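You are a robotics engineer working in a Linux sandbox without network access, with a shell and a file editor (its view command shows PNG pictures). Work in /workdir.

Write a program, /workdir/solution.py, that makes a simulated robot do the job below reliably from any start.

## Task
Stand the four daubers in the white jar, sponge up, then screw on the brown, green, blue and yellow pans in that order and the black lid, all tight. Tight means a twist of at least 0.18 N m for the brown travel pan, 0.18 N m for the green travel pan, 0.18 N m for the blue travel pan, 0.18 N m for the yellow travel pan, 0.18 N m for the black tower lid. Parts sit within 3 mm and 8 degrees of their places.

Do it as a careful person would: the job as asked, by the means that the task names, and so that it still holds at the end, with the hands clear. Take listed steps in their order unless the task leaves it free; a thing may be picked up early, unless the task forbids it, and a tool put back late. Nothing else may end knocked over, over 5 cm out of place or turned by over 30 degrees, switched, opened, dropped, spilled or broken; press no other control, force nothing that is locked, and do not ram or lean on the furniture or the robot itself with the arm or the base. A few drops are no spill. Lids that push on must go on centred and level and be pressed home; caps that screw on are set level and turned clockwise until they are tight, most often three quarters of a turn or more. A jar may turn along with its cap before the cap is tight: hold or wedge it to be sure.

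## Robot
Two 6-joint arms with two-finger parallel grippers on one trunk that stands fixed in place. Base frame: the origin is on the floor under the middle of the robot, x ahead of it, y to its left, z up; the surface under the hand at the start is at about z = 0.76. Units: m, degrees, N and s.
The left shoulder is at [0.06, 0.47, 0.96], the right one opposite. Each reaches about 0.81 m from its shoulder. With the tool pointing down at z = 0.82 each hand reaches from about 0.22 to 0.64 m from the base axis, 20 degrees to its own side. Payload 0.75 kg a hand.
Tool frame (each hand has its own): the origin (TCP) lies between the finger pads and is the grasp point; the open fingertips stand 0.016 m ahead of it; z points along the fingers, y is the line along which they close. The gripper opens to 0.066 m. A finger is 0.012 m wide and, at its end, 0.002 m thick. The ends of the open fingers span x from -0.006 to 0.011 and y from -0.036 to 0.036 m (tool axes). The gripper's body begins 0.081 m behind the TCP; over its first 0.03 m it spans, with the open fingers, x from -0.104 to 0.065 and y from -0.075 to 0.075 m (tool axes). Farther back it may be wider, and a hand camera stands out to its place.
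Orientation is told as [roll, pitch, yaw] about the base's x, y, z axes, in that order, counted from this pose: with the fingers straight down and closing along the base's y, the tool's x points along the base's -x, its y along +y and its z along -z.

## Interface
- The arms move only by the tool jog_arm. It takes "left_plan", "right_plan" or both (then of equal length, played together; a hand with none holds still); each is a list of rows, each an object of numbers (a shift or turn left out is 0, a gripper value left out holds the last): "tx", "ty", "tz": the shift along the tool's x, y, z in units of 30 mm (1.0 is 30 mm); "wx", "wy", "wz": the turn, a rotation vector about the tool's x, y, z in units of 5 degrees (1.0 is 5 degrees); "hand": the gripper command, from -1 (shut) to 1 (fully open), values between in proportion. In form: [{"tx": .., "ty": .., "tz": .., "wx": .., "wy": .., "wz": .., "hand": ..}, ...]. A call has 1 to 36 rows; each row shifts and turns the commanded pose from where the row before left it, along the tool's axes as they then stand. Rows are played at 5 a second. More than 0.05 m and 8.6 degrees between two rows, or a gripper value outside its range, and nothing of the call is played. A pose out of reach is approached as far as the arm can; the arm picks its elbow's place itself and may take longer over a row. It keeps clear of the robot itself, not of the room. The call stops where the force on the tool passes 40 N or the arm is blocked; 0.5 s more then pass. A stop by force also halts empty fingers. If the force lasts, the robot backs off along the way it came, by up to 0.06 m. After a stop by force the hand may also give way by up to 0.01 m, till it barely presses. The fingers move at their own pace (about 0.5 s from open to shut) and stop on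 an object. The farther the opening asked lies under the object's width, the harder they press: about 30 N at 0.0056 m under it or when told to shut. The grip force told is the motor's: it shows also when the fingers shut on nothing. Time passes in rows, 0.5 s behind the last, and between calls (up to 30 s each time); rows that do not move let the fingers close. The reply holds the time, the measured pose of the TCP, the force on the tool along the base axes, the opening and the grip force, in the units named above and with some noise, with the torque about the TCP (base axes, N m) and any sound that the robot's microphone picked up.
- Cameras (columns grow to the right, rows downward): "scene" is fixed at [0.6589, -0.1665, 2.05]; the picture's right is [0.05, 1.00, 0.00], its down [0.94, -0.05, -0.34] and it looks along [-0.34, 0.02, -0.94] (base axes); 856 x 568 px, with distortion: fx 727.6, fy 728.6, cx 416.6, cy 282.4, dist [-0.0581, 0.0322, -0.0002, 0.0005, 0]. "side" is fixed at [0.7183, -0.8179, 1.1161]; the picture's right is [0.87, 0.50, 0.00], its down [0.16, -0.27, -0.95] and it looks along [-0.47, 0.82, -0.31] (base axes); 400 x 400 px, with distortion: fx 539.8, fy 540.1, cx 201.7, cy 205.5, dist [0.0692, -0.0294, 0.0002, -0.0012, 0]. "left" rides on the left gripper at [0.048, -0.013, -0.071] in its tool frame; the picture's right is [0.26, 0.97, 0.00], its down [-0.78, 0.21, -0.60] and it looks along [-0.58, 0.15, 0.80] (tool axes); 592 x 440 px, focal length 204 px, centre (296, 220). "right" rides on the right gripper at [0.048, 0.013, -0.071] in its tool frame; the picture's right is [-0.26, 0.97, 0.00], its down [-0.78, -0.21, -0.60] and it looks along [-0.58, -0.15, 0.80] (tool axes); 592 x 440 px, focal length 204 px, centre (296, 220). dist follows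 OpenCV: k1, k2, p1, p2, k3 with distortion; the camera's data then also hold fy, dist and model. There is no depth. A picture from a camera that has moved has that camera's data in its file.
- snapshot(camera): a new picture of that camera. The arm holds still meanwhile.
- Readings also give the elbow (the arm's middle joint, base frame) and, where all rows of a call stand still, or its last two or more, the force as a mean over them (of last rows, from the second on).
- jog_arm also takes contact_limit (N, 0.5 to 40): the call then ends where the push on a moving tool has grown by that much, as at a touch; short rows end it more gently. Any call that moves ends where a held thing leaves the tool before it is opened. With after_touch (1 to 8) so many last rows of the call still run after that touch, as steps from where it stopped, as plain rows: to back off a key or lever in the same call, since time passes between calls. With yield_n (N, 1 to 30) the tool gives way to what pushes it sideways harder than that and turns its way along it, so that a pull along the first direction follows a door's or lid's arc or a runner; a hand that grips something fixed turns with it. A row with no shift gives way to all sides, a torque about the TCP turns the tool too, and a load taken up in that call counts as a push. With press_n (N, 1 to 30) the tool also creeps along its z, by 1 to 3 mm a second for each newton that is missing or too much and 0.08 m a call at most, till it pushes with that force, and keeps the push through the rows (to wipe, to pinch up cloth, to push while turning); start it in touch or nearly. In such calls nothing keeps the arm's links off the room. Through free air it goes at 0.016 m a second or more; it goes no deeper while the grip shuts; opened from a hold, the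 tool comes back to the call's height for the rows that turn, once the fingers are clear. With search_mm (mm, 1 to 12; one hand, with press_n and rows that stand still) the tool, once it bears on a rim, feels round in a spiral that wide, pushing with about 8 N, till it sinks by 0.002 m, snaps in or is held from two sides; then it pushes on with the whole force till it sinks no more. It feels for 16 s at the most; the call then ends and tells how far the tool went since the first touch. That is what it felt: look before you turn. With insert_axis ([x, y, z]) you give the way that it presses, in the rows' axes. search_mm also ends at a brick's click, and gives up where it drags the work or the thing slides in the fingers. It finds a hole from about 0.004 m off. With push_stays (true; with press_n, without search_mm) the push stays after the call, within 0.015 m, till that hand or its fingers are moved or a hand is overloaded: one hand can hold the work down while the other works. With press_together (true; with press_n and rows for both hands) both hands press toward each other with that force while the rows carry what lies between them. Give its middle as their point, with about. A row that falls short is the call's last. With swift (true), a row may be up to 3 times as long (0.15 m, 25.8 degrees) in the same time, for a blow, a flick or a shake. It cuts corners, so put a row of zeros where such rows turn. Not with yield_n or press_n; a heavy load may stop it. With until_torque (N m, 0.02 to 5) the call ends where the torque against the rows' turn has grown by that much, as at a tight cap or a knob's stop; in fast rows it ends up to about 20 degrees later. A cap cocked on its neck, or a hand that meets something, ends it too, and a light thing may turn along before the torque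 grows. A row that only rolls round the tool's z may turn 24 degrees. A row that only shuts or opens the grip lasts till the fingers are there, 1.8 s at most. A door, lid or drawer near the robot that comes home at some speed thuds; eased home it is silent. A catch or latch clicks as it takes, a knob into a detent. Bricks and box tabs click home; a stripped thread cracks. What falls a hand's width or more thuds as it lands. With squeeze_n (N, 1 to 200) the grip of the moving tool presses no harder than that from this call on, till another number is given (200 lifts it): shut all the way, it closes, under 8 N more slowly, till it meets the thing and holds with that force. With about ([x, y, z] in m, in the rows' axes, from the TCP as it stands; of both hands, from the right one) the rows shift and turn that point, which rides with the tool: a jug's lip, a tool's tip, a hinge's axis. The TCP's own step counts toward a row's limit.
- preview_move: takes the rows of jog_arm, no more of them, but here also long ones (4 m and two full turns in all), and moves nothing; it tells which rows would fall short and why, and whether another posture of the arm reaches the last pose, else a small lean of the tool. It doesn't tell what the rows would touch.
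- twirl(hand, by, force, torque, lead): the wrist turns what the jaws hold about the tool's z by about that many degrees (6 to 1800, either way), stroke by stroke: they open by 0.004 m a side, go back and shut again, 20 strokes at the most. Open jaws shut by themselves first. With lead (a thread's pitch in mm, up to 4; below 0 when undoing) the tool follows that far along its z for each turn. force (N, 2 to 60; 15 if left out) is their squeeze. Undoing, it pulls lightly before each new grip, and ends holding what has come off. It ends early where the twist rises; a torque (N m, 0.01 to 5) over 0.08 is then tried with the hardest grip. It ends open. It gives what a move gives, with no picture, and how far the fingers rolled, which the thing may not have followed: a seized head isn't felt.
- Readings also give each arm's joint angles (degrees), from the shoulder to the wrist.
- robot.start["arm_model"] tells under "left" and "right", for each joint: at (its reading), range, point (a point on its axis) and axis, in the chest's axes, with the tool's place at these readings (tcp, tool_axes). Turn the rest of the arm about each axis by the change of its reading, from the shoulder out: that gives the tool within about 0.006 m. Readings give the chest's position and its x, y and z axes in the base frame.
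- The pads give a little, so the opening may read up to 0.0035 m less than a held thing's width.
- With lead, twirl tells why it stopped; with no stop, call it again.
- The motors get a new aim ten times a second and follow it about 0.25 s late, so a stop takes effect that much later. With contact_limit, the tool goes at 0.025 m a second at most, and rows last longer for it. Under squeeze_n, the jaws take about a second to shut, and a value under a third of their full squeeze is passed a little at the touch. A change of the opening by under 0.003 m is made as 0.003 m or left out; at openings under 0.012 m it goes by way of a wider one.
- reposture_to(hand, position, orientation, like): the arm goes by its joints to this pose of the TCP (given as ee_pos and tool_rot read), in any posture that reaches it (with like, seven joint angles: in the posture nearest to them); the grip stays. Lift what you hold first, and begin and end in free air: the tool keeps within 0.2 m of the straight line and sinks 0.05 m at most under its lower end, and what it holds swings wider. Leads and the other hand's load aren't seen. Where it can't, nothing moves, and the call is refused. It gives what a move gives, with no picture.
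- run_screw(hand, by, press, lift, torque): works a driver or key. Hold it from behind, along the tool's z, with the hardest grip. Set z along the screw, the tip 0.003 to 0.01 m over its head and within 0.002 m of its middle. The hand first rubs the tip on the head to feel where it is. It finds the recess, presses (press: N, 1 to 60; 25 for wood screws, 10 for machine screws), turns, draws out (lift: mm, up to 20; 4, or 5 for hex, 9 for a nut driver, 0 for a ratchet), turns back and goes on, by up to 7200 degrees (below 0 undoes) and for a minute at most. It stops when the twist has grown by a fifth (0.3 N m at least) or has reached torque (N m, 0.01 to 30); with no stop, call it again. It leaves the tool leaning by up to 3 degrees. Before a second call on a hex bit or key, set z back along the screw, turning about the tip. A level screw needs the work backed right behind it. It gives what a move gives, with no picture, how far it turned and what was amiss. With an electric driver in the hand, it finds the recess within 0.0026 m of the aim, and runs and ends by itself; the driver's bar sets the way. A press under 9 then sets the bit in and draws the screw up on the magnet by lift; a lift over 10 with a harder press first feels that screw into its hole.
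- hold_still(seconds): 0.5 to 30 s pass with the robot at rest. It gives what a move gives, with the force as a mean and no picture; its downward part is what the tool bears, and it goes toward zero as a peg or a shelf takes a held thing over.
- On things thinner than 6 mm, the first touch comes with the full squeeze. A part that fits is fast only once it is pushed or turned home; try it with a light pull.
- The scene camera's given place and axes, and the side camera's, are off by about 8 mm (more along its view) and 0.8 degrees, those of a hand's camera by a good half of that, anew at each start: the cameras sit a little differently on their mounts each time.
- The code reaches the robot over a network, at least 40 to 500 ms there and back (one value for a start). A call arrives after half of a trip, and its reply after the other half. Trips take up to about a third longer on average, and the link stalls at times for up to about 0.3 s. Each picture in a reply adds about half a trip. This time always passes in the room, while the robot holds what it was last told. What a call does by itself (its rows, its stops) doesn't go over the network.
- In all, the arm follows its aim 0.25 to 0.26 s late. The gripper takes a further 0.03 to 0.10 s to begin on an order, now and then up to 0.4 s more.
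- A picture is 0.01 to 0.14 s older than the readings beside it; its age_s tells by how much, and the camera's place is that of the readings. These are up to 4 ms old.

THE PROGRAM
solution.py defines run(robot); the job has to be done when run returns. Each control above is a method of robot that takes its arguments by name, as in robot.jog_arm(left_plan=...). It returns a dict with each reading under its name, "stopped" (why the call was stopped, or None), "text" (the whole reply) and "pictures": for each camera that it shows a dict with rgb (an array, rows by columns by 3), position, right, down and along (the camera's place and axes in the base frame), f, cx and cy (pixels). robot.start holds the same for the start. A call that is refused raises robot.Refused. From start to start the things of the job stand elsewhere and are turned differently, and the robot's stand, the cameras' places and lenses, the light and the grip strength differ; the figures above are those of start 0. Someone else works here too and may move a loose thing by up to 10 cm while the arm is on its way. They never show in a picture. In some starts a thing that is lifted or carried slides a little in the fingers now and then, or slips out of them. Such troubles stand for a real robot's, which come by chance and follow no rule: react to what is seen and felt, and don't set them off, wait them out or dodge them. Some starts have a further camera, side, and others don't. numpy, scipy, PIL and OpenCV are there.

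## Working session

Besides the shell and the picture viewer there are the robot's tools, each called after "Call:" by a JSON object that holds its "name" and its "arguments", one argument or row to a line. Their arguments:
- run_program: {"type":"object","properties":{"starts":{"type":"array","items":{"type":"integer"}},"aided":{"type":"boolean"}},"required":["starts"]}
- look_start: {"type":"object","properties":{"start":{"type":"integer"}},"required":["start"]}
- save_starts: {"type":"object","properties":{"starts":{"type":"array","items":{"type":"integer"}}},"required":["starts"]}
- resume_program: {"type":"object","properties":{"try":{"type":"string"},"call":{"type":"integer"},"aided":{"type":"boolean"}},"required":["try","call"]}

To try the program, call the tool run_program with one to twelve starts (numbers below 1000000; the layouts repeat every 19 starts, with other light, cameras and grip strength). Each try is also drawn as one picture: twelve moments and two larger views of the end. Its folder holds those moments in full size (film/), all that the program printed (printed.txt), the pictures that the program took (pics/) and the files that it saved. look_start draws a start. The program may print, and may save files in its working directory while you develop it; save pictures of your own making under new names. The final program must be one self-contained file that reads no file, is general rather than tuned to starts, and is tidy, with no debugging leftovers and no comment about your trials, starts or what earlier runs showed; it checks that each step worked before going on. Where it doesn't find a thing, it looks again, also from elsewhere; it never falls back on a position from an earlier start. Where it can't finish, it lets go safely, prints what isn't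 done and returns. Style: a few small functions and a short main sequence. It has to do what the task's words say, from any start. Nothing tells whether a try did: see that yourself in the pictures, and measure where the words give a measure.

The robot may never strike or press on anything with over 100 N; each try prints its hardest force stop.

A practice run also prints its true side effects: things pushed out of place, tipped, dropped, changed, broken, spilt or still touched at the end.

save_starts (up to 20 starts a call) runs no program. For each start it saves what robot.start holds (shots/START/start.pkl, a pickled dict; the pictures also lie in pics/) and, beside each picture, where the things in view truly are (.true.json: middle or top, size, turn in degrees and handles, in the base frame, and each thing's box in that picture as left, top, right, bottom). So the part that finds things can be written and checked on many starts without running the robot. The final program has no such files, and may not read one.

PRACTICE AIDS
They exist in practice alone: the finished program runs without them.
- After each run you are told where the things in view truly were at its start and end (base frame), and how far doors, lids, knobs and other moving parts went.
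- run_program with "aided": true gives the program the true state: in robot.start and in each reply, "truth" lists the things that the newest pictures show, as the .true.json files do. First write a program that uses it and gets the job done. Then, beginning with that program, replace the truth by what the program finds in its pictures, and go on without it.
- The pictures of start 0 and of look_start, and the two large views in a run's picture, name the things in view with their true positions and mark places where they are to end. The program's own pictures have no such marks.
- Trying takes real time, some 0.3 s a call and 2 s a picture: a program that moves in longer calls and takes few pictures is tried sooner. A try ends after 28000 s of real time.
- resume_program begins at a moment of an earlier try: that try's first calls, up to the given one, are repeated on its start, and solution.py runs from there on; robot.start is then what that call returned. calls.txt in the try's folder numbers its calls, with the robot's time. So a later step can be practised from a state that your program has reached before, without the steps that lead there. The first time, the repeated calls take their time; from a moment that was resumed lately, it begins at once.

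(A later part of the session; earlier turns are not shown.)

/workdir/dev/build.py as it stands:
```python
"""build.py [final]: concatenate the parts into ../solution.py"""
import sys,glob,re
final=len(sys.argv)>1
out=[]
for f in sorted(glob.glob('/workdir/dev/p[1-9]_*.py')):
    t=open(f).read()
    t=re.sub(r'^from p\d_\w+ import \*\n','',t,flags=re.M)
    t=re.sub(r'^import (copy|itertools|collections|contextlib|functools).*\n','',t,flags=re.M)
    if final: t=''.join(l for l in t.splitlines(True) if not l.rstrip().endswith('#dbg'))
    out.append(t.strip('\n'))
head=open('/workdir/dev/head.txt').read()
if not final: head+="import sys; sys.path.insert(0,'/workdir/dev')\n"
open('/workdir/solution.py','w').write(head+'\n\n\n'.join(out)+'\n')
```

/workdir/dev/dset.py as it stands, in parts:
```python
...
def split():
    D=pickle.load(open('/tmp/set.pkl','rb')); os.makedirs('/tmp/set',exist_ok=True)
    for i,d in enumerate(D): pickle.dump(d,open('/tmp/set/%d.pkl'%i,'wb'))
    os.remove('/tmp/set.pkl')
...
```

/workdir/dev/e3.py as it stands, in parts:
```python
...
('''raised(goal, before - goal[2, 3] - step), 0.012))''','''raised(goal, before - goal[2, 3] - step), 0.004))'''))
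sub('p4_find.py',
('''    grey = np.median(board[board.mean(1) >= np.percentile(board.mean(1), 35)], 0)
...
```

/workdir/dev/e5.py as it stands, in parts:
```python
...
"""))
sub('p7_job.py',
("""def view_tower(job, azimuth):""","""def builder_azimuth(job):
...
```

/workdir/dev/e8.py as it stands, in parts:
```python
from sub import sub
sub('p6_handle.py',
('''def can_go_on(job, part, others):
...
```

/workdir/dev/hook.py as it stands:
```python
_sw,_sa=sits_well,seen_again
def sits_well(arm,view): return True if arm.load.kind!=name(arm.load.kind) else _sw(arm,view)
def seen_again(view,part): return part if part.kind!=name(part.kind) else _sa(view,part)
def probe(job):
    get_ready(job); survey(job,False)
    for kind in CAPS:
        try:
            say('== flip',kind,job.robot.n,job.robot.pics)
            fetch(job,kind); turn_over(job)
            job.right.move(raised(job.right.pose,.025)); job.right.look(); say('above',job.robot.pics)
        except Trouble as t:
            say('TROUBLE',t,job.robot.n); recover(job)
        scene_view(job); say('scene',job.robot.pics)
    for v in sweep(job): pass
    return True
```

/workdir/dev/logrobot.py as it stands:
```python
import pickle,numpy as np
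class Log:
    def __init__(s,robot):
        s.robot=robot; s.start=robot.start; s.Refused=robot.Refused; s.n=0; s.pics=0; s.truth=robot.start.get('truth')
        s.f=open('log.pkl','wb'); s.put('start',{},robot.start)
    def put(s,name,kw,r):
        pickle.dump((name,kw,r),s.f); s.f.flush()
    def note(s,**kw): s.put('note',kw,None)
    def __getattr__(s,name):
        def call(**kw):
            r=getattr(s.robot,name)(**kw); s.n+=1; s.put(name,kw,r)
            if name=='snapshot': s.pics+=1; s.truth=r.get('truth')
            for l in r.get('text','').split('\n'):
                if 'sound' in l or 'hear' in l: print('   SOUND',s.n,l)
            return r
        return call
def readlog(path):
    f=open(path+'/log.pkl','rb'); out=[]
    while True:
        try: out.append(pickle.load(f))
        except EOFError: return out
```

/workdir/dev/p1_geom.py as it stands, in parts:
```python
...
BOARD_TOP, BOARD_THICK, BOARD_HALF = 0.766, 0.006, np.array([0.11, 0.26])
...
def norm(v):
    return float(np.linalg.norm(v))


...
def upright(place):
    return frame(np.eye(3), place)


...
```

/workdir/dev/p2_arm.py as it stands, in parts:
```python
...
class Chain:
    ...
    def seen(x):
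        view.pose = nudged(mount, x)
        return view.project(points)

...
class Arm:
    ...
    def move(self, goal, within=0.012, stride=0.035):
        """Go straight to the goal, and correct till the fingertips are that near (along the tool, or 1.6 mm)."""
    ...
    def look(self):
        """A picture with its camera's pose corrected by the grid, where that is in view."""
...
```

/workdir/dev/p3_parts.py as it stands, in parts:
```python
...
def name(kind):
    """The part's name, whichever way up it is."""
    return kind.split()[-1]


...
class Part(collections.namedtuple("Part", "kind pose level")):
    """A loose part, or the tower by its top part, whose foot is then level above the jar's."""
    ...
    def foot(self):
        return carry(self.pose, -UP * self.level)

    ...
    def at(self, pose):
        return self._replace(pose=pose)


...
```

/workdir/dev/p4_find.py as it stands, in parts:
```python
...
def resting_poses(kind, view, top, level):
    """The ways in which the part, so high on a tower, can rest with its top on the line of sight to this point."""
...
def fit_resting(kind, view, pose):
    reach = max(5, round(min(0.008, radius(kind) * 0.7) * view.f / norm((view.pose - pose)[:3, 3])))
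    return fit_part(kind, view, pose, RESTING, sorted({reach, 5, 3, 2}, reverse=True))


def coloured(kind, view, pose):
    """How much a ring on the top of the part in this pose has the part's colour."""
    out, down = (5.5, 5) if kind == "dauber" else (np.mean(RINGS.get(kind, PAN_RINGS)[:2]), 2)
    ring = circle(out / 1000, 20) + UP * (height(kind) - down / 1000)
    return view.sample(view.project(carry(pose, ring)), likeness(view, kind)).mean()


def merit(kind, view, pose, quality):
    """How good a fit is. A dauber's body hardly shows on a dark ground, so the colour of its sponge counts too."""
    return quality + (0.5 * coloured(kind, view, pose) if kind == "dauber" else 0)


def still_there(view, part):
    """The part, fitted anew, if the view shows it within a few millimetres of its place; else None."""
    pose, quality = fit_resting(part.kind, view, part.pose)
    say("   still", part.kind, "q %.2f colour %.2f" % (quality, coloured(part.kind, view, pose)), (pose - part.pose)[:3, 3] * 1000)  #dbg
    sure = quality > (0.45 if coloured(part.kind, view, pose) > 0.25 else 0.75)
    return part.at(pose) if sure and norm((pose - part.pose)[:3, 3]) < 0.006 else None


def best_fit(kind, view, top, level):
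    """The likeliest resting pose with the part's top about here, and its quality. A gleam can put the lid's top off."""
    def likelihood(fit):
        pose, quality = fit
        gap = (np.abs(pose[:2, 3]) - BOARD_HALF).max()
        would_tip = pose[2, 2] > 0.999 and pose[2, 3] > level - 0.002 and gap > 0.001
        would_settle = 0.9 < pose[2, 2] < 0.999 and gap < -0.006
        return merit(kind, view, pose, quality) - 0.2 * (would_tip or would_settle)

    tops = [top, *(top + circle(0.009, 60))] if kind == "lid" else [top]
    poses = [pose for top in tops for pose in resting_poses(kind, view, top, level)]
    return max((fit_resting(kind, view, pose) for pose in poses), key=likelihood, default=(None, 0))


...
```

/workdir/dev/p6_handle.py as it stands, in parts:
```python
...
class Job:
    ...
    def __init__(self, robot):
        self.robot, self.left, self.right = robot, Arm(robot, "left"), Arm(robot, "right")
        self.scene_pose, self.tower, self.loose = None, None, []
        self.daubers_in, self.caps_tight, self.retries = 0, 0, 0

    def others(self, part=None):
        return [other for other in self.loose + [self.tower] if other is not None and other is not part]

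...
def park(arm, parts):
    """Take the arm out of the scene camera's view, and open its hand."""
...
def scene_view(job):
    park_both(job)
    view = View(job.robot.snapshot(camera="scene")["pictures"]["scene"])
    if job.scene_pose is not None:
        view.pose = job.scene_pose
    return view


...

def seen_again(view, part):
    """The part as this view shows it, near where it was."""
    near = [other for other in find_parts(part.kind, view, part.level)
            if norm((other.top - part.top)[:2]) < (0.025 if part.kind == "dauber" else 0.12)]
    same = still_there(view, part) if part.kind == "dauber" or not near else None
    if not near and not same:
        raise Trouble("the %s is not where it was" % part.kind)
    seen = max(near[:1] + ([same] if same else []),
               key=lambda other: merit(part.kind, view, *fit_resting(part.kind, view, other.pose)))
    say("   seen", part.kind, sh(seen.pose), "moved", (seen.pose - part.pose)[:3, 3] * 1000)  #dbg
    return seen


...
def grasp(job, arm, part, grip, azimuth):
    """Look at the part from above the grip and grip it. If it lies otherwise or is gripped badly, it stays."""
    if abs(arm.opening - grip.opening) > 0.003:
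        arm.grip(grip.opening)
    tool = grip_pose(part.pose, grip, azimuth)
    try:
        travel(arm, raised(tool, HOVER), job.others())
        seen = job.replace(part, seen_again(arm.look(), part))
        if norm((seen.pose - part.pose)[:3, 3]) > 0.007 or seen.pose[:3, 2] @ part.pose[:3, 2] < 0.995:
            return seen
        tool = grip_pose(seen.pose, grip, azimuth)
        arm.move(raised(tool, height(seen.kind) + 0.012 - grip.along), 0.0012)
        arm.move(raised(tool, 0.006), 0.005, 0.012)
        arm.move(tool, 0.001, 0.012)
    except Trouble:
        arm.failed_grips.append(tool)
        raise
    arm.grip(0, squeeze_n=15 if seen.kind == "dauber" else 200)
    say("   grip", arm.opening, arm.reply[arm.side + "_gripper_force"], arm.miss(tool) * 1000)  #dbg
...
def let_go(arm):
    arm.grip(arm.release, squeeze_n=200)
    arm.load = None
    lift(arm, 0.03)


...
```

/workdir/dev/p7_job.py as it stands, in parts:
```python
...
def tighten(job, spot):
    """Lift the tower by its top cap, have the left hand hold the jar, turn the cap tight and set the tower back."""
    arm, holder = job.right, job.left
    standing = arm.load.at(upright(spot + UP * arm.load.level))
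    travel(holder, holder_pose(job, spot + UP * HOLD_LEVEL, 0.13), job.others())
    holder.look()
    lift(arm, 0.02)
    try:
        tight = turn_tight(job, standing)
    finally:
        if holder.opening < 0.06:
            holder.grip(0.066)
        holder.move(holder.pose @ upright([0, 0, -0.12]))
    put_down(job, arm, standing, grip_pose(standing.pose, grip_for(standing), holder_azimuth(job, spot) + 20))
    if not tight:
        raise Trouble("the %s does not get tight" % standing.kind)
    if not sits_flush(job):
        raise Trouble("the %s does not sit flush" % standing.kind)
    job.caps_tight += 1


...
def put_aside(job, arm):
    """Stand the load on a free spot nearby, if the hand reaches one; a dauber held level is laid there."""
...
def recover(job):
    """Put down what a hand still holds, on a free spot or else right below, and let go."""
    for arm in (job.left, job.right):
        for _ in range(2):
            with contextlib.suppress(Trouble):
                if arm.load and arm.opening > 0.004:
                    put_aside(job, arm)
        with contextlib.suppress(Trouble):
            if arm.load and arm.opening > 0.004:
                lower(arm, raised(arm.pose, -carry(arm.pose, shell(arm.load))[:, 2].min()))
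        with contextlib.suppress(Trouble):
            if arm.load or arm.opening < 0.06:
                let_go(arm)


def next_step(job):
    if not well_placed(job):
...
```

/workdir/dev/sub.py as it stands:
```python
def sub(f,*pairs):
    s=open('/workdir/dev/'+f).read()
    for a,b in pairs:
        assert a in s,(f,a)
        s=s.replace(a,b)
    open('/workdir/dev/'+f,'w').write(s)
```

```bash
cd /workdir/dev; python - <<'E'
from logrobot import readlog
L=[x for x in readlog('/workdir/runs/061_start0') if x[0]!='note']
for i in list(range(68,80)):
    n,kw,r=L[i]; print(i,n,[k for k in kw],r['left_ee_pos'],r['right_ee_pos'],r['right_contact_force'],r['stopped'],[l for l in r['text'].split('\n') if not l.startswith(('left_','right_','t:','chest'))])
E
python show.py 061_start0 11 12 13 14 15 24
```

```text
68 jog_arm ['right_plan'] [0.3823, 0.012, 0.8824] [0.4189, -0.0527, 0.8306] [-0.5, -3.2, 12.2] None ["right joints allow a turn about the tool's z of: [120.0, -220.0]"]
69 jog_arm ['right_plan'] [0.381, 0.0122, 0.8808] [0.4176, -0.0527, 0.8287] [-1.9, -7.1, 13.2] None ["right joints allow a turn about the tool's z of: [120.0, -220.0]"]
70 jog_arm ['right_plan'] [0.38, 0.0124, 0.8795] [0.4172, -0.053, 0.8276] [-2.6, -6.5, 13.7] None ["right joints allow a turn about the tool's z of: [120.0, -220.0]"]
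71 jog_arm ['right_plan'] [0.3795, 0.0122, 0.8783] [0.4159, -0.0532, 0.8266] [-2.4, -6.4, 14.0] None ["right joints allow a turn about the tool's z of: [120.0, -220.0]"]
72 jog_arm ['right_plan'] [0.3786, 0.0125, 0.8765] [0.4152, -0.0534, 0.8248] [-0.4, -6.0, 14.4] None ["right joints allow a turn about the tool's z of: [120.0, -220.0]"]
73 hold_still ['seconds'] [0.3782, 0.0124, 0.8763] [0.4148, -0.0536, 0.8248] [-1.9, -6.2, 14.4] None []Traceback (most recent call last):
  File "<stdin>", line 4, in <module>
KeyError: 'left_ee_pos'
```

View /tmp/a.png

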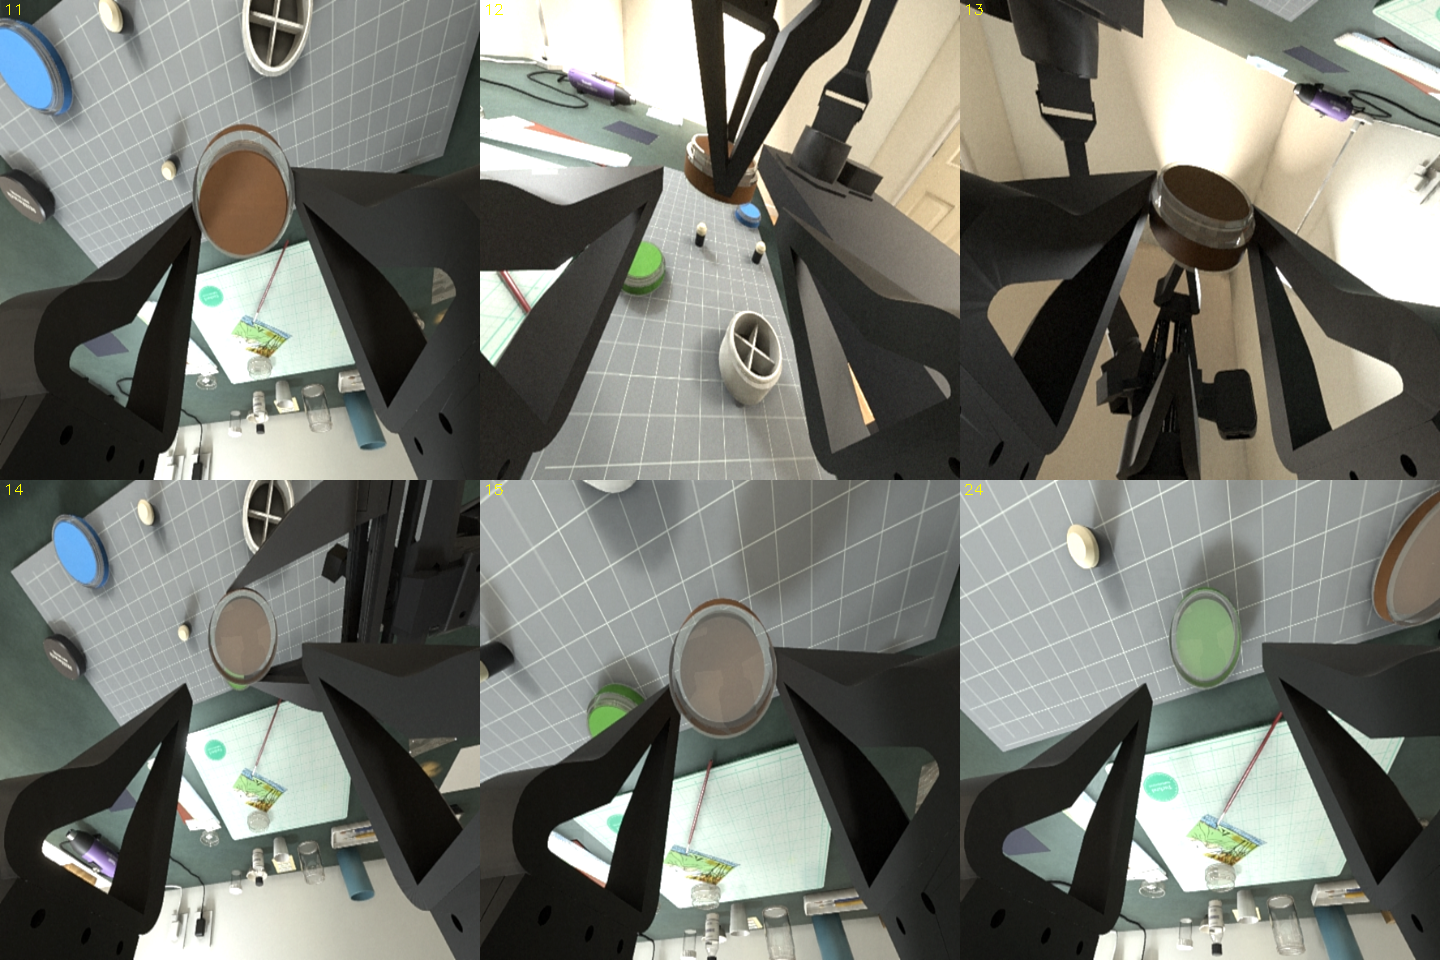

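```bash
cd /workdir/dev; python - <<'E'
from sub import sub
sub('p4_find.py',
('''def merit(kind, view, pose, quality):
    """How good a fit is. A dauber's body hardly shows on a dark ground, so the colour of its sponge counts too."""
    return quality + (0.5 * coloured(kind, view, pose) if kind == "dauber" else 0)
''','''def merit(view, part, quality):
    """How likely a fitted part is. A dauber's body hardly shows on a dark ground, so its sponge's colour counts too."""
    gap = (np.abs(part.foot[:2]) - BOARD_HALF).max()
    would_tip = part.tilt < 2.5 and part.foot[2] > -0.002 and gap > 0
    would_settle = 2.5 < part.tilt < 25 and gap < -0.006
    colour = coloured(part.kind, view, part.pose) if part.kind == "dauber" else 0
    return quality + 0.5 * colour - 0.25 * (would_tip or would_settle)
'''),
('''    def likelihood(fit):
        pose, quality = fit
        gap = (np.abs(pose[:2, 3]) - BOARD_HALF).max()
        would_tip = pose[2, 2] > 0.999 and pose[2, 3] > level - 0.002 and gap > 0.001
        would_settle = 0.9 < pose[2, 2] < 0.999 and gap < -0.006
        return merit(kind, view, pose, quality) - 0.2 * (would_tip or would_settle)

''',''),
('''    poses = [pose for top in tops for pose in resting_poses(kind, view, top, level)]
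    return max((fit_resting(kind, view, pose) for pose in poses), key=likelihood, default=(None, 0))
''','''    fits = [fit_resting(kind, view, pose) for top in tops for pose in resting_poses(kind, view, top, level)]
    return max(fits, key=lambda fit: merit(view, Part(kind, fit[0], level), fit[1]), default=(None, 0))
'''))
sub('p6_handle.py',
('self.daubers_in, self.caps_tight, self.retries = 0, 0, 0','self.daubers_in, self.caps_tight, self.retries, self.second_looks = 0, 0, 0, 0'),
('''def seen_again(view, part):
    """The part as this view shows it, near where it was."""
''','''def seen_again(view, part, trust=0.0):
    """The part as this view shows it, near where it was. With more trust, it takes more to overrule its pose."""
    def likelihood(other):
        pose, quality = fit_resting(other.kind, view, other.pose)
        return merit(view, other.at(pose), quality) + trust * (other is same)

'''),
('''    same = still_there(view, part) if part.kind == "dauber" or not near else None
''','''    same = still_there(view, part) if part.kind == "dauber" or trust or not near else None
'''),
('''    seen = max(near[:1] + ([same] if same else []),
               key=lambda other: merit(part.kind, view, *fit_resting(part.kind, view, other.pose)))
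''','''    seen = max(near[:1] + ([same] if same else []), key=likelihood)
'''),
('''seen_again(arm.look(), part))
        if norm((seen.pose - part.pose)[:3, 3]) > 0.007 or seen.pose[:3, 2] @ part.pose[:3, 2] < 0.995:
            return seen
''','''seen_again(arm.look(), part, 0.15 * job.second_looks))
        otherwise = norm((seen.pose - part.pose)[:3, 3]) > 0.007 or seen.pose[:3, 2] @ part.pose[:3, 2] < 0.995
        job.second_looks = job.second_looks + 1 if otherwise else 0
        if otherwise:
            return seen
'''))
sub('p7_job.py',
('''        holder.move(holder.pose @ upright([0, 0, -0.12]))
    put_aside(job, arm)
''','''        holder.move(holder.pose @ upright([0, 0, -0.12]))
    park(holder, job.others())
    put_aside(job, arm)
'''),
('''            if arm.load or arm.opening < 0.06:
                let_go(arm)
''','''            if arm.load or arm.opening < 0.06:
                let_go(arm)
            if arm is job.left and job.right.load:
                park(arm, job.others())
'''))
sub('hook.py',('def seen_again(view,part): return part if part.kind!=name(part.kind) else _sa(view,part)','def seen_again(view,part,t=0): return part if part.kind!=name(part.kind) else _sa(view,part,t)'),
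("job.right.look(); say('above',job.robot.pics)","job.robot.note(parts=[tuple(p) for p in job.others()]); job.right.look(); say('above',job.robot.pics)"),
("        scene_view(job); say","        job.robot.note(parts=[tuple(p) for p in job.others()],scene=job.scene_pose); scene_view(job); say"))
E
python build.py
```

```text
(no output)
```

Call:
{"name": "run_program", "arguments": {
  "starts": [0,300,309,3,7,12,17,29],
  "aided": true
}}

```text
start 0: the program ran to its end; ended at 786 s after 339 calls; force stops 0; side effects: none; picture: runs/062_start0/film.png
truly, at the start (base frame, m): white dauber jar middle [0.312, -0.082, 0.783], turned -116.0 degrees; dauber middle [0.27, -0.209, 0.78], turned -97.0 degrees; dauber middle [0.473, 0.045, 0.774], turned -143.0 degrees; dauber middle [0.367, -0.216, 0.78], turned -169.0 degrees; dauber middle [0.307, 0.074, 0.78], turned -167.0 degrees; brown travel pan middle [0.419, -0.317, 0.775], turned -124.0 degrees; green travel pan middle [0.435, -0.154, 0.775], turned -65.0 degrees; blue travel pan middle [0.267, -0.309, 0.775], turned -112.0 degrees; yellow travel pan middle [0.273, 0.015, 0.775], turned 79.0 degrees; black tower lid middle [0.337, -0.422, 0.773], turned -137.0 degrees; grey project board middle [0.353, -0.159, 0.763], turned -89.0 degrees; fine red paintbrush middle [0.574, -0.141, 0.768], turned -33.0 degrees
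truly, at the end (base frame, m): white dauber jar middle [0.311, -0.088, 0.783], turned -120.0 degrees; dauber middle [0.27, -0.209, 0.78], turned -97.0 degrees; dauber middle [0.473, 0.045, 0.774], turned -143.0 degrees; dauber middle [0.367, -0.216, 0.78], turned -169.0 degrees; dauber middle [0.307, 0.075, 0.78], turned -167.0 degrees; brown travel pan middle [0.412, -0.051, 0.775], turned -20.0 degrees; green travel pan middle [0.428, -0.156, 0.775], turned -60.0 degrees; blue travel pan middle [0.311, -0.28, 0.775], turned -27.0 degrees; yellow travel pan middle [0.276, 0.005, 0.775], turned 75.0 degrees; black tower lid middle [0.431, -0.277, 0.773], turned 43.0 degrees; grey project board middle [0.353, -0.159, 0.763], turned -89.0 degrees

start 300: the program ran to its end; ended at 640 s after 329 calls; force stops 0; side effects: none; picture: runs/062_start300/film.png
truly, at the start (base frame, m): white dauber jar middle [0.432, -0.101, 0.783], turned -22.0 degrees; dauber middle [0.326, -0.273, 0.78], turned 62.0 degrees; dauber middle [0.248, 0.046, 0.78], turned 150.0 degrees; dauber middle [0.301, 0.008, 0.78], turned 15.0 degrees; dauber middle [0.373, -0.098, 0.78], turned 176.0 degrees; brown travel pan middle [0.415, -0.253, 0.775], turned -166.0 degrees; green travel pan middle [0.37, -0.001, 0.775], turned -138.0 degrees; blue travel pan middle [0.267, -0.264, 0.775], turned -93.0 degrees; yellow travel pan middle [0.457, 0.121, 0.775], turned 59.0 degrees; black tower lid middle [0.414, -0.35, 0.773], turned -69.0 degrees; grey project board middle [0.357, -0.089, 0.763], turned -88.0 degrees; fine red paintbrush middle [0.574, -0.091, 0.768], turned -33.0 degrees; empty cellophane sleeve middle [0.642, 0.249, 0.76], its own corners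 [[0.569, 0.274, 0.76], [0.589, 0.192, 0.761], [0.715, 0.223, 0.762], [0.695, 0.306, 0.762]], 100% lying open; red rubber stamp strip middle [0.677, -0.344, 0.762], turned -99.0 degrees; cloud stencil pack middle [0.672, -0.324, 0.764], turned -81.0 degrees; landscape card middle [0.698, -0.138, 0.767], turned -136.0 degrees
truly, at the end (base frame, m): white dauber jar middle [0.432, -0.101, 0.783], turned -22.0 degrees; dauber middle [0.326, -0.273, 0.78], turned 62.0 degrees; dauber middle [0.248, 0.046, 0.78], turned 150.0 degrees; dauber middle [0.301, 0.008, 0.78], turned 15.0 degrees; dauber middle [0.373, -0.098, 0.78], turned 176.0 degrees; brown travel pan middle [0.283, -0.075, 0.775], turned 15.0 degrees; green travel pan middle [0.422, -0.207, 0.775], turned -148.0 degrees; blue travel pan middle [0.329, -0.163, 0.775], turned -63.0 degrees; yellow travel pan middle [0.385, -0.012, 0.775], turned -68.0 degrees; black tower lid middle [0.41, -0.311, 0.773], turned -69.0 degrees; blue card offcut middle [0.565, 0.42, 0.76], turned 14.0 degrees

start 309: the program crashed; ended at 593 s after 315 calls; force stops 0; side effects: none; picture: runs/062_start309/film.png
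truly, at the start (base frame, m): white dauber jar middle [0.314, -0.07, 0.783], turned 158.0 degrees; dauber middle [0.338, -0.216, 0.78], turned 93.0 degrees; dauber middle [0.421, 0.176, 0.78], turned 102.0 degrees; dauber middle [0.277, -0.269, 0.78], turned 160.0 degrees; dauber middle [0.51, -0.248, 0.767], turned 90.0 degrees; brown travel pan middle [0.471, -0.316, 0.775], turned -121.0 degrees; green travel pan middle [0.437, -0.043, 0.775], turned -31.0 degrees; blue travel pan middle [0.423, -0.182, 0.775], turned -112.0 degrees; yellow travel pan middle [0.301, 0.112, 0.775], turned -48.0 degrees; black tower lid middle [0.335, -0.311, 0.773], turned 113.0 degrees; grey project board middle [0.386, -0.065, 0.763], turned -92.0 degrees; fine red paintbrush middle [0.624, -0.091, 0.768], turned -33.0 degrees
truly, at the end (base frame, m): white dauber jar middle [0.316, -0.069, 0.783], turned 158.0 degrees; dauber middle [0.34, -0.215, 0.78], turned 93.0 degrees; dauber middle [0.422, 0.177, 0.78], turned 102.0 degrees; dauber middle [0.279, -0.269, 0.78], turned 161.0 degrees; dauber middle [0.51, -0.248, 0.767], turned 90.0 degrees; brown travel pan middle [0.357, 0.027, 0.775], turned 14.0 degrees; green travel pan middle [0.373, -0.11, 0.775], turned -72.0 degrees; blue travel pan middle [0.424, -0.214, 0.775], turned -31.0 degrees; yellow travel pan middle [0.448, -0.02, 0.775], turned 36.0 degrees; black tower lid middle [0.337, -0.311, 0.773], turned 113.0 degrees; grey project board middle [0.387, -0.064, 0.763], turned -92.0 degrees; fine red paintbrush middle [0.624, -0.091, 0.768], turned -33.0 degrees; glass craft mat middle [0.74, -0.083, 0.762], turned -90.0 degrees; landscape card middle [0.748, -0.138, 0.767], turned -136.0 degrees; empty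 cellophane sleeve middle [0.692, 0.249, 0.76], its own corners [[0.619, 0.274, 0.76], [0.639, 0.192, 0.761], [0.765, 0.224, 0.762], [0.745, 0.306, 0.762]], 100% lying open; ochre pastel lid middle [0.801, 0.177, 0.772], turned -4.0 degrees
Traceback (most recent call last):
  File "solution.py", line 1789, in run
    if 'probe' in globals() and probe(job): return  #dbg
                                ~~~~~^^^^^
  File "<string>", line 13, in probe
  File "solution.py", line 1088, in scene_view
    park_both(job)
    ~~~~~~~~~^^^^^
  File "solution.py", line 1084, in park_both
    park(arm, job.others())
    ~~~~^^^^^^^^^^^^^^^^^^^
  File "solution.py", line 1076, in park
    arm.move(raised(arm.pose, min(0.03, 0.12 - arm.pose[2, 3])))
    ~~~~~~~~^^^^^^^^^^^^^^^^^^^^^^^^^^^^^^^^^^^^^^^^^^^^^^^^^^^^
  File "solution.py", line 546, in move
    self.follow(self.route(goal, stride))
                ~~~~~~~~~~^^^^^^^^^^^^^^
  File "solution.py", line 495, in route
    raise Trouble("a pose is out of reach")
<run_path>.Trouble: a pose is out of reach

start 3: the program ran to its end; ended at 776 s after 337 calls; force stops 0; side effects: none; picture: runs/062_start3/film.png
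truly, at the start (base frame, m): white dauber jar middle [0.347, -0.073, 0.783], turned -15.0 degrees; dauber middle [0.261, -0.1, 0.767], turned 91.0 degrees; dauber middle [0.424, -0.096, 0.78], turned -28.0 degrees; dauber middle [0.526, -0.156, 0.774], turned -180.0 degrees; dauber middle [0.48, 0.039, 0.78], turned 126.0 degrees; brown travel pan middle [0.514, -0.238, 0.774], turned 92.0 degrees; green travel pan middle [0.32, 0.146, 0.775], turned -118.0 degrees; blue travel pan middle [0.395, -0.18, 0.775], turned 89.0 degrees; yellow travel pan middle [0.498, 0.113, 0.775], turned 0.0 degrees; black tower lid middle [0.438, -0.273, 0.773], turned 71.0 degrees; grey project board middle [0.395, -0.033, 0.763], turned -90.0 degrees; fine red paintbrush middle [0.624, -0.091, 0.768], turned -33.0 degrees
truly, at the end (base frame, m): white dauber jar middle [0.347, -0.073, 0.783], turned -15.0 degrees; dauber middle [0.261, -0.1, 0.767], turned 91.0 degrees; dauber middle [0.424, -0.096, 0.78], turned -28.0 degrees; dauber middle [0.526, -0.156, 0.774], turned -180.0 degrees; dauber middle [0.48, 0.039, 0.78], turned 126.0 degrees; brown travel pan middle [0.435, -0.029, 0.775], turned -74.0 degrees; green travel pan middle [0.321, 0.029, 0.775], turned -124.0 degrees; blue travel pan middle [0.319, -0.182, 0.775], turned 126.0 degrees; yellow travel pan middle [0.499, 0.113, 0.775], turned 0.0 degrees; black tower lid middle [0.425, -0.182, 0.773], turned 154.0 degrees

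start 7: the program ran to its end; ended at 645 s after 352 calls; force stops 0; side effects: none; picture: runs/062_start7/film.png
truly, at the start (base frame, m): white dauber jar middle [0.402, 0.15, 0.783], turned -173.0 degrees; dauber middle [0.456, 0.065, 0.78], turned -125.0 degrees; dauber middle [0.53, -0.184, 0.774], turned 93.0 degrees; dauber middle [0.322, -0.087, 0.78], turned -45.0 degrees; dauber middle [0.432, -0.225, 0.78], turned 149.0 degrees; brown travel pan middle [0.379, -0.153, 0.775], turned 5.0 degrees; green travel pan middle [0.444, -0.077, 0.775], turned 61.0 degrees; blue travel pan middle [0.347, -0.276, 0.775], turned 35.0 degrees; yellow travel pan middle [0.39, 0.065, 0.775], turned 9.0 degrees; black tower lid middle [0.313, -0.365, 0.771], turned -2.0 degrees; grey project board middle [0.394, -0.091, 0.763], turned -92.0 degrees; fine red paintbrush middle [0.624, -0.091, 0.768], turned -33.0 degrees
truly, at the end (base frame, m): white dauber jar middle [0.402, 0.15, 0.783], turned -173.0 degrees; dauber middle [0.456, 0.065, 0.78], turned -125.0 degrees; dauber middle [0.53, -0.184, 0.774], turned 93.0 degrees; dauber middle [0.322, -0.086, 0.78], turned -45.0 degrees; dauber middle [0.432, -0.225, 0.78], turned 149.0 degrees; brown travel pan middle [0.318, -0.176, 0.775], turned -153.0 degrees; green travel pan middle [0.407, -0.121, 0.775], turned 166.0 degrees; blue travel pan middle [0.458, -0.033, 0.775], turned -174.0 degrees; yellow travel pan middle [0.336, 0.003, 0.775], turned 0.0 degrees; black tower lid middle [0.356, -0.269, 0.773], turned -100.0 degrees; grey project board middle [0.394, -0.091, 0.763], turned -92.0 degrees

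start 12: the program ran to its end; ended at 667 s after 362 calls; force stops 1, the hardest at 42 N; side effects: none; picture: runs/062_start12/film.png
truly, at the start (base frame, m): white dauber jar middle [0.471, 0.096, 0.782], turned 58.0 degrees; dauber middle [0.348, 0.094, 0.78], turned -48.0 degrees; dauber middle [0.285, -0.199, 0.78], turned 2.0 degrees; dauber middle [0.453, -0.279, 0.78], turned 166.0 degrees; dauber middle [0.326, -0.141, 0.78], turned -111.0 degrees; brown travel pan middle [0.464, -0.18, 0.775], turned 47.0 degrees; green travel pan middle [0.33, 0.168, 0.775], turned 14.0 degrees; blue travel pan middle [0.263, -0.315, 0.774], turned 127.0 degrees; yellow travel pan middle [0.288, 0.032, 0.775], turned -70.0 degrees; black tower lid middle [0.456, 0.009, 0.773], turned -180.0 degrees; grey project board middle [0.355, -0.05, 0.763], turned -90.0 degrees; fine red paintbrush middle [0.574, -0.041, 0.768], turned -33.0 degrees
truly, at the end (base frame, m): white dauber jar middle [0.472, 0.095, 0.782], turned 58.0 degrees; dauber middle [0.37, 0.093, 0.773], turned -91.0 degrees; dauber middle [0.285, -0.2, 0.78], turned 2.0 degrees; dauber middle [0.453, -0.28, 0.78], turned 166.0 degrees; dauber middle [0.326, -0.142, 0.78], turned -111.0 degrees; brown travel pan middle [0.385, -0.199, 0.775], turned -142.0 degrees; green travel pan middle [0.357, -0.05, 0.775], turned -121.0 degrees; blue travel pan middle [0.434, -0.109, 0.775], turned 137.0 degrees; yellow travel pan middle [0.28, 0.026, 0.775], turned -71.0 degrees; black tower lid middle [0.312, -0.274, 0.773], turned 69.0 degrees; blue card offcut middle [0.565, 0.47, 0.76], turned 14.0 degrees

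start 17: the program ran to its end; ended at 740 s after 396 calls; force stops 0; side effects: none; picture: runs/062_start17/film.png
truly, at the start (base frame, m): white dauber jar middle [0.415, -0.037, 0.783], turned 85.0 degrees; dauber middle [0.249, -0.109, 0.78], turned -96.0 degrees; dauber middle [0.267, -0.065, 0.78], turned 131.0 degrees; dauber middle [0.258, 0.194, 0.78], turned -60.0 degrees; dauber middle [0.261, -0.025, 0.78], turned -120.0 degrees; brown travel pan middle [0.438, -0.14, 0.775], turned 70.0 degrees; green travel pan middle [0.315, 0.181, 0.775], turned -22.0 degrees; blue travel pan middle [0.239, -0.19, 0.775], turned -69.0 degrees; yellow travel pan middle [0.432, 0.141, 0.775], turned -150.0 degrees; black tower lid middle [0.284, -0.285, 0.771], turned -81.0 degrees; grey project board middle [0.341, -0.019, 0.763], turned -94.0 degrees; fine red paintbrush middle [0.574, -0.041, 0.768], turned -33.0 degrees; empty cellophane sleeve middle [0.642, 0.299, 0.76], its own corners [[0.569, 0.324, 0.76], [0.589, 0.242, 0.761], [0.715, 0.274, 0.762], [0.695, 0.356, 0.762]], 100% lying open
truly, at the end (base frame, m): white dauber jar middle [0.415, -0.037, 0.783], turned 85.0 degrees; dauber middle [0.25, -0.109, 0.78], turned -96.0 degrees; dauber middle [0.267, -0.065, 0.78], turned 131.0 degrees; dauber middle [0.258, 0.194, 0.78], turned -60.0 degrees; dauber middle [0.261, -0.025, 0.78], turned -120.0 degrees; brown travel pan middle [0.336, -0.108, 0.775], turned -169.0 degrees; green travel pan middle [0.328, 0.028, 0.775], turned -24.0 degrees; blue travel pan middle [0.406, -0.188, 0.775], turned -100.0 degrees; yellow travel pan middle [0.27, -0.179, 0.775], turned 27.0 degrees; black tower lid middle [0.344, -0.243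, 0.773], turned -11.0 degrees; blue card offcut middle [0.565, 0.47, 0.76], turned 14.0 degrees; navy card middle [0.59, -0.47, 0.76], turned -4.0 degrees

start 29: the program ran to its end; ended at 723 s after 377 calls; force stops 1, the hardest at 40 N; side effects: none; picture: runs/062_start29/film.png
truly, at the start (base frame, m): white dauber jar middle [0.457, -0.041, 0.783], turned -2.0 degrees; dauber middle [0.479, 0.129, 0.78], turned 143.0 degrees; dauber middle [0.477, -0.19, 0.78], turned 145.0 degrees; dauber middle [0.378, -0.093, 0.78], turned -12.0 degrees; dauber middle [0.298, -0.161, 0.78], turned -133.0 degrees; brown travel pan middle [0.464, -0.276, 0.775], turned 68.0 degrees; green travel pan middle [0.293, 0.088, 0.775], turned -156.0 degrees; blue travel pan middle [0.298, -0.255, 0.775], turned 101.0 degrees; yellow travel pan middle [0.472, 0.074, 0.775], turned 88.0 degrees; black tower lid middle [0.375, -0.161, 0.773], turned 102.0 degrees; grey project board middle [0.375, -0.043, 0.763], turned -89.0 degrees; fine red paintbrush middle [0.624, -0.091, 0.768], turned -33.0 degrees; empty cellophane sleeve middle [0.692, 0.249, 0.76], its own corners [[0.619, 0.274, 0.76], [0.639, 0.192, 0.761], [0.765, 0.224, 0.762], [0.745, 0.306, 0.762]], 100% lying open
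truly, at the end (base frame, m): white dauber jar middle [0.457, -0.041, 0.783], turned -2.0 degrees; dauber middle [0.48, 0.13, 0.78], turned 143.0 degrees; dauber middle [0.478, -0.19, 0.78], turned 145.0 degrees; dauber middle [0.378, -0.093, 0.78], turned -12.0 degrees; dauber middle [0.298, -0.161, 0.78], turned -133.0 degrees; brown travel pan middle [0.361, -0.063, 0.775], turned 158.0 degrees; green travel pan middle [0.298, 0.061, 0.775], turned -161.0 degrees; blue travel pan middle [0.318, -0.252, 0.775], turned 118.0 degrees; yellow travel pan middle [0.423, -0.252, 0.775], turned 159.0 degrees; black tower lid middle [0.406, -0.162, 0.773], turned 117.0 degrees
```

```bash
cd /workdir/runs; for r in 062_start*; do echo "=== $r"; grep -E "== flip|TROUBLE|turn over|passed|bad grip|down [0-9]{2}|^move|seen lid" $r/dbg.txt | cut -c1-130; grep SOUND $r/printed.txt; done
```

```text
=== 062_start0
== flip brown 25 8
turn over at [  0.  15. 130.] -4.90827975089897
   passed 0.0524 [1.5, -1.5, 0.4] [-1.4, -2.2, -1.4]
== flip green 86 17
turn over at [-15.  15. 130.] -6.417684779645995
   passed 0.0521 [3.4, -3.3, -0.3] [1.0, 1.6, -1.2]
== flip blue 147 26
turn over at [-15.  15. 130.] -6.440793570015913
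   passed 0.0529 [0.2, 1.2, 0.7] [1.0, 0.4, -0.6]
== flip yellow 206 35
turn over at [-15.  15. 130.] -6.4319953037318385
TROUBLE stopped in row 4 (right hand): the arm was blocked (hand on the other arm); the commanded pose is now the measured one 221
== flip lid 252 38
   seen lid [ -18.4 -260.7   -0.1] tilt [-0.   0.1] moved [1.2 0.5 0. ]
   seen lid [ -18.9 -261.5   -0.1] tilt [  0.1 -12.5] moved [-0.5 -0.8  0. ]
   seen lid [ -18.8 -261.5   -0.1] tilt [  0.  -12.4] moved [0. 0. 0.]
turn over at [-15.  15. 130.] -6.4319953037318385
   passed 0.0535 [1.4, 0.1, -1.0] [0.4, 0.6, -0.4]
=== 062_start12
== flip brown 24 8
turn over at [  30. -135.  130.] -2.814261554827638
   passed 0.0534 [-1.7, 1.8, 0.6] [-2.3, -1.1, -1.0]
== flip green 83 17
move green left Grip(along=0.0095, opening=0.066, lean=12) 310 to [-45.  15.   0.]
turn over at [-60.  15. 130.] -4.332347621493852
   passed 0.0532 [1.1, -0.5, 0.4] [2.6, 3.4, -0.7]
== flip blue 162 28
turn over at [-75.  15. 130.] -5.734120387295945
   passed 0.0526 [-0.3, -0.6, 0.1] [2.3, 4.6, 0.4]
== flip yellow 222 37
turn over at [-75. -45. 130.] -8.048785184068322
TROUBLE stopped in row 5 (left hand): the force on the tool passed its limit at 42 N (the readings are from after the stop) (hand 
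== flip lid 255 40
move lid left Grip(along=0.0095, opening=0.066, lean=24) 300 to [-60. -45.   0.]
   seen lid [101.2  58.8   0. ] tilt [-0.  0.] moved [ 0.4 -1.1  0. ]
   seen lid [-59.6 -45.8  -0. ] tilt [0. 0.] moved [ 0.4 -0.8 -0. ]
turn over at [-60. -45. 170.] -6.762503632262835
   passed 0.0532 [-1.5, 1.1, 0.4] [1.4, 1.9, -1.0]
=== 062_start17
== flip brown 24 8
turn over at [ 15. -75. 130.] -0.33629692986241366
   passed 0.0521 [-2.6, 1.5, 1.2] [4.1, 3.1, -0.2]
== flip green 83 17
move green left Grip(along=0.0095, opening=0.066, lean=0) 310 to [-15.  30.   0.]
turn over at [-15. -15. 130.] 0.5634352965990104
   passed 0.053 [1.5, 1.9, 0.1] [1.4, 1.6, -1.1]
== flip blue 167 28
turn over at [ 75. -90. 170.] 3.944677136589661
   passed 0.052 [0.6, -2.0, -0.1] [2.9, 3.7, 0.1]
== flip yellow 227 37
move yellow left Grip(along=0.0095, opening=0.066, lean=36) 300 to [ -15. -165.    0.]
turn over at [ 75. -90. 170.] 3.9031755911567245
   passed 0.0527 [1.0, -0.8, 0.3] [-1.1, -2.1, -1.6]
== flip lid 311 48
   seen lid [ -40.9 -268.7   -1.4] tilt [ 0.  -9.7] moved [ 0.3 -0.2 -0.4]
turn over at [ 75. -90. 170.] 3.9151230103223327
   passed 0.0525 [1.5, -1.8, -0.8] [4.8, 4.9, 0.2]
=== 062_start29
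== flip brown 25 8
turn over at [-30. -15. 130.] -1.5776906906772297
   passed 0.0532 [-0.4, 0.5, 0.2] [-0.7, 0.5, -1.6]
== flip green 89 17
move green left Grip(along=0.0095, opening=0.066, lean=0) 300 to [-75.  75.   0.]
turn over at [-75. -45. 130.] -7.310140043888907
TROUBLE stopped in row 5 (left hand): the force on the tool passed its limit at 40 N (the readings are from after the stop); the c
== flip blue 143 22
turn over at [-60. -60. 170.] -6.573201645662479
   passed 0.0522 [0.7, 0.2, 0.0] [2.2, 4.8, 0.8]
== flip yellow 203 31
move yellow left Grip(along=0.0095, opening=0.066, lean=24) 280 to [-75. -45.   0.]
turn over at [-60. -60. 170.] -6.614439543573852
   passed 0.0525 [-0.8, 1.0, 0.6] [1.9, 3.4, -0.3]
== flip lid 292 42
   seen lid [  -0.8 -118.1   -0. ] tilt [-0.  0.] moved [ 0.1  0.5 -0. ]
turn over at [-45. -75. 170.] -5.924412802780097
   passed 0.0528 [0.1, 0.4, -0.6] [-0.6, -1.7, -0.5]
=== 062_start3
== flip brown 25 8
turn over at [  60. -105.  130.] 4.4594606259857414
   passed 0.0534 [4.2, 0.1, -0.1] [-0.3, -0.8, -1.0]
== flip green 106 17
move green left Grip(along=0.0095, opening=0.066, lean=0) 310 to [-75.  45.   0.]
turn over at [ -75. -105.  130.] -6.294924110590685
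TROUBLE the left arm is held up 144
== flip blue 159 22
turn over at [ -75. -135.  170.] -7.303523992113384
   passed 0.0529 [2.1, -1.7, 0.5] [2.2, 2.0, -0.8]
== flip yellow 221 31
move upturned brown right Grip(along=0.0095, opening=0.066, lean=24) 50 to [  45. -135.    0.]
   bad grip
move upturned brown right Grip(along=0.0095, opening=0.066, lean=24) 50 to [  45. -135.    0.]
TROUBLE the right arm is held up 243
== flip lid 248 34
   seen lid [  44.2 -240.1    0. ] tilt [-0. -0.] moved [ 0.6 -0.2  0. ]
turn over at [ -15. -105.  170.] -1.7354428696168895
   passed 0.0537 [-2.7, 3.8, -0.2] [-1.1, -1.2, -1.0]
=== 062_start300
== flip brown 24 8
turn over at [-45.  30. 130.] -6.021739896628432
   passed 0.0527 [0.1, 0.1, 0.3] [1.0, 1.9, 0.2]
== flip green 83 17
turn over at [-30. -60. 130.] -7.715263256399055
TROUBLE the left arm is held up 97
== flip blue 115 20
turn over at [-45. -60. 170.] -8.891574134855048
   passed 0.052 [0.0, 0.8, -0.7] [1.2, 0.6, 0.1]
== flip yellow 175 29
move green right Grip(along=0.0095, opening=0.066, lean=12) 50 to [  60. -120.    0.]
move yellow left Grip(along=0.0095, opening=0.066, lean=12) 270 to [15. 90.  0.]
turn over at [-15.  45. 130.] -2.4814567433179064
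   passed 0.053 [0.0, 1.2, -0.5] [-2.2, -1.8, -2.1]
== flip lid 281 42
   seen lid [  49.1 -261.3   -0.1] tilt [  0.2 -12.5] moved [ 0.6 -0.2  0.1]
TROUBLE there is no room to turn the lid over 290
=== 062_start309
== flip brown 24 8
turn over at [-30. -75. 130.] -1.7040770810622234
   passed 0.0536 [0.6, 1.2, -0.3] [0.7, 0.5, -0.9]
== flip green 88 17
move green right Grip(along=0.0095, opening=0.066, lean=12) 50 to [  0. -45.   0.]
TROUBLE stopped in row 5 (right hand): the held thing left the tool; the commanded pose is now the measured one 123
== flip blue 128 21
turn over at [ 45. -45. 130.] 5.167859187814159
   passed 0.053 [-2.8, 3.8, 1.4] [-4.1, -4.0, -1.3]
TROUBLE something is in the way under the upturned blue 181
== flip yellow 197 30
move yellow left Grip(along=0.0095, opening=0.066, lean=24) 330 to [ 0. 30.  0.]
move yellow left Grip(along=0.0095, opening=0.066, lean=24) 310 to [ 0. 30.  0.]
turn over at [  0.  30. 130.] 5.564742122382853
   passed 0.052 [-0.8, 1.3, 0.1] [-1.0, -2.1, -0.6]
=== 062_start7
== flip brown 24 8
turn over at [-75. -75. 170.] -6.0532467676842
   passed 0.0522 [-1.8, 4.2, 0.4] [3.0, 2.5, 0.2]
== flip green 89 17
turn over at [  0. -30. 170.] 1.6726764028163927
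   passed 0.0526 [0.6, -0.7, -0.5] [1.7, 1.7, 0.3]
== flip blue 152 26
turn over at [-75.  60. 170.] -0.18796645460408
   passed 0.0522 [1.5, -0.5, -0.3] [1.0, 3.0, -0.7]
== flip yellow 210 35
move yellow left Grip(along=0.0095, opening=0.066, lean=0) 310 to [-75. 105.   0.]
turn over at [-75.  60. 170.] -0.254433565660392
TROUBLE the right arm is held up 253
== flip lid 271 41
   seen lid [ -68.6 -276.7   -2.7] tilt [-0.5 -6.8] moved [ 0.6  0.9 -0.1]
turn over at [-30.  30. 170.] 2.023321165035341
   passed 0.0526 [-0.2, 0.3, 0.6] [0.2, 1.0, 0.1]
```

```bash
cd /workdir/dev; cat > t76.py <<'E'
import sys
from logrobot import readlog
L=[x for x in readlog('/workdir/runs/'+sys.argv[1]) if x[0]!='note']
a,b=int(sys.argv[2]),int(sys.argv[3])
for i in range(a,min(b,len(L))):
    n,kw,r=L[i]
    if n=='snapshot': continue
    print(i,n,[k[:5] for k in kw],'L',r['left_ee_pos'],r['left_contact_force'],'R',r['right_ee_pos'],r['right_contact_force'],(r['stopped'] or '')[:150])
E
grep -h TROUBLE ../runs/062_start12/dbg.txt; python t76.py 062_start29 121 130 | grep -B2 stopped; python t76.py 062_start3 141 145; python t76.py 062_start300 95 98;  python t76.py 062_start7 250 254; tail -12 ../runs/062_start309/dbg.txt; python t76.py 062_start309 308 320
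```

```text
TROUBLE stopped in row 5 (left hand): the force on the tool passed its limit at 42 N (the readings are from after the stop) (hand on the other arm); the commanded pose is now the measured one 235
121 jog_arm ['left_'] L [0.3348, 0.1033, 0.947] [-2.8, 12.9, 8.1] R [0.3171, 0.0194, 0.7934] [1.1, -9.8, -4.2] 
122 jog_arm ['left_'] L [0.36, 0.0736, 0.9355] [3.6, -2.3, -0.3] R [0.3393, -0.002, 0.785] [2.1, 1.6, 0.4] stopped in row 5 (left hand): the force on the tool passed its limit at 40 N (the readings are from after the stop); the commanded pose is now the mea
141 jog_arm ['right'] L [0.221, 0.418, 1.0303] [0.5, -0.2, -0.4] R [0.3191, 0.0204, 0.8041] [1.0, 3.9, -0.9] 
142 jog_arm ['left_'] L [0.3395, 0.0716, 0.9479] [-4.0, 8.4, 8.0] R [0.3295, 0.0117, 0.8026] [1.6, -4.1, -5.1] 
143 jog_arm ['left_'] L [0.3395, 0.0714, 0.9477] [-3.3, 6.6, 6.8] R [0.3294, 0.0115, 0.8022] [1.7, -4.0, -6.5] 
144 jog_arm ['left_'] L [0.3395, 0.0713, 0.9474] [-3.4, 7.1, 5.7] R [0.3293, 0.0112, 0.8018] [1.2, -3.4, -4.5] 
95 jog_arm ['left_'] L [0.315, 0.063, 0.9347] [-4.0, 3.1, 2.2] R [0.3653, 0.0024, 0.804] [3.2, 6.3, -1.7] 
96 jog_arm ['left_'] L [0.3161, 0.0623, 0.9343] [-3.5, 2.7, 1.6] R [0.3653, 0.0024, 0.8041] [3.9, 5.3, -1.6] 
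97 jog_arm ['left_'] L [0.3162, 0.0622, 0.9343] [-3.5, 4.2, 2.4] R [0.3653, 0.0024, 0.8041] [4.1, 4.6, -2.4] 
251 jog_arm ['right'] L [0.3282, 0.1046, 0.9215] [-1.4, 3.1, -0.2] R [0.3381, 0.0, 0.8243] [5.2, 1.2, -3.3] 
252 jog_arm ['right'] L [0.328, 0.1045, 0.9211] [-1.5, 1.7, -0.6] R [0.3382, 0.0036, 0.8307] [2.1, -6.2, -3.0] 
253 jog_arm ['right'] L [0.3279, 0.1046, 0.9212] [-2.1, 4.4, 1.2] R [0.3387, 0.0042, 0.83] [6.2, -1.5, -2.7] 
   down -0.1
   seen yellow [ 1.3 28.8 -0. ] tilt [0. 0.] moved [ 1.3 -1.2 -0. ]
   move 1.0 [-1.   0.5  0.3] [0.1 1.  1.6] [-1.9 -0.3 -1.9] [0.7 0.8 1.2] [ 1.  -0.5  2.3] [1.  1.8 0.9] [1.6 0.8 0.2] [-0.1 -0.9  0.6] 0.4
   grip 0.052 25.9 [-0.5 -1.   0.6]
turn over at [  0.  30. 130.] 5.564742122382853
   load 38 [ 2.5 -0.2 21.9] tilt [0.5 0.2] was [ 2.5 -0.1 22.1] tilt [0.1 0.4] q 0.99
   passed 0.052 [-0.8, 1.3, 0.1] [-1.0, -2.1, -0.6]
   (no grid)
   grip 0.0528 26.0 [-0.5 -0.7  0.1]
   down 3.8
   crept [ 0.   0.  -1.5]
above 43
308 jog_arm ['right'] L [0.268, 0.4292, 1.0289] [-0.7, 1.6, 0.0] R [0.4508, -0.0188, 0.7901] [-6.0, -7.1, 0.3] 
309 jog_arm ['right'] L [0.268, 0.4292, 1.0289] [-1.7, -1.2, -0.2] R [0.4513, -0.0179, 0.7899] [-6.1, -8.5, 1.3] 
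310 jog_arm ['right', 'squee'] L [0.268, 0.4292, 1.0289] [-0.4, 0.2, -1.2] R [0.4517, -0.0176, 0.7885] [5.3, 5.1, -1.0] 
311 jog_arm ['right'] L [0.2681, 0.4292, 1.0289] [-0.4, 0.8, -0.5] R [0.4501, -0.0196, 0.8099] [7.8, 8.6, -0.6] 
312 jog_arm ['right'] L [0.2681, 0.4292, 1.0289] [-0.1, 0.8, 0.2] R [0.4515, -0.0175, 0.8193] [6.3, 7.0, -0.6] 
313 jog_arm ['right'] L [0.2681, 0.4292, 1.0288] [-1.0, 0.3, -0.1] R [0.452, -0.0167, 0.854] [-0.1, 0.0, 0.6] 
314 hold_still ['secon'] L [0.2681, 0.4292, 1.0288] [-0.4, 0.0, 0.4] R [0.452, -0.0167, 0.8525] [3.2, 3.5, 0.8] 
```

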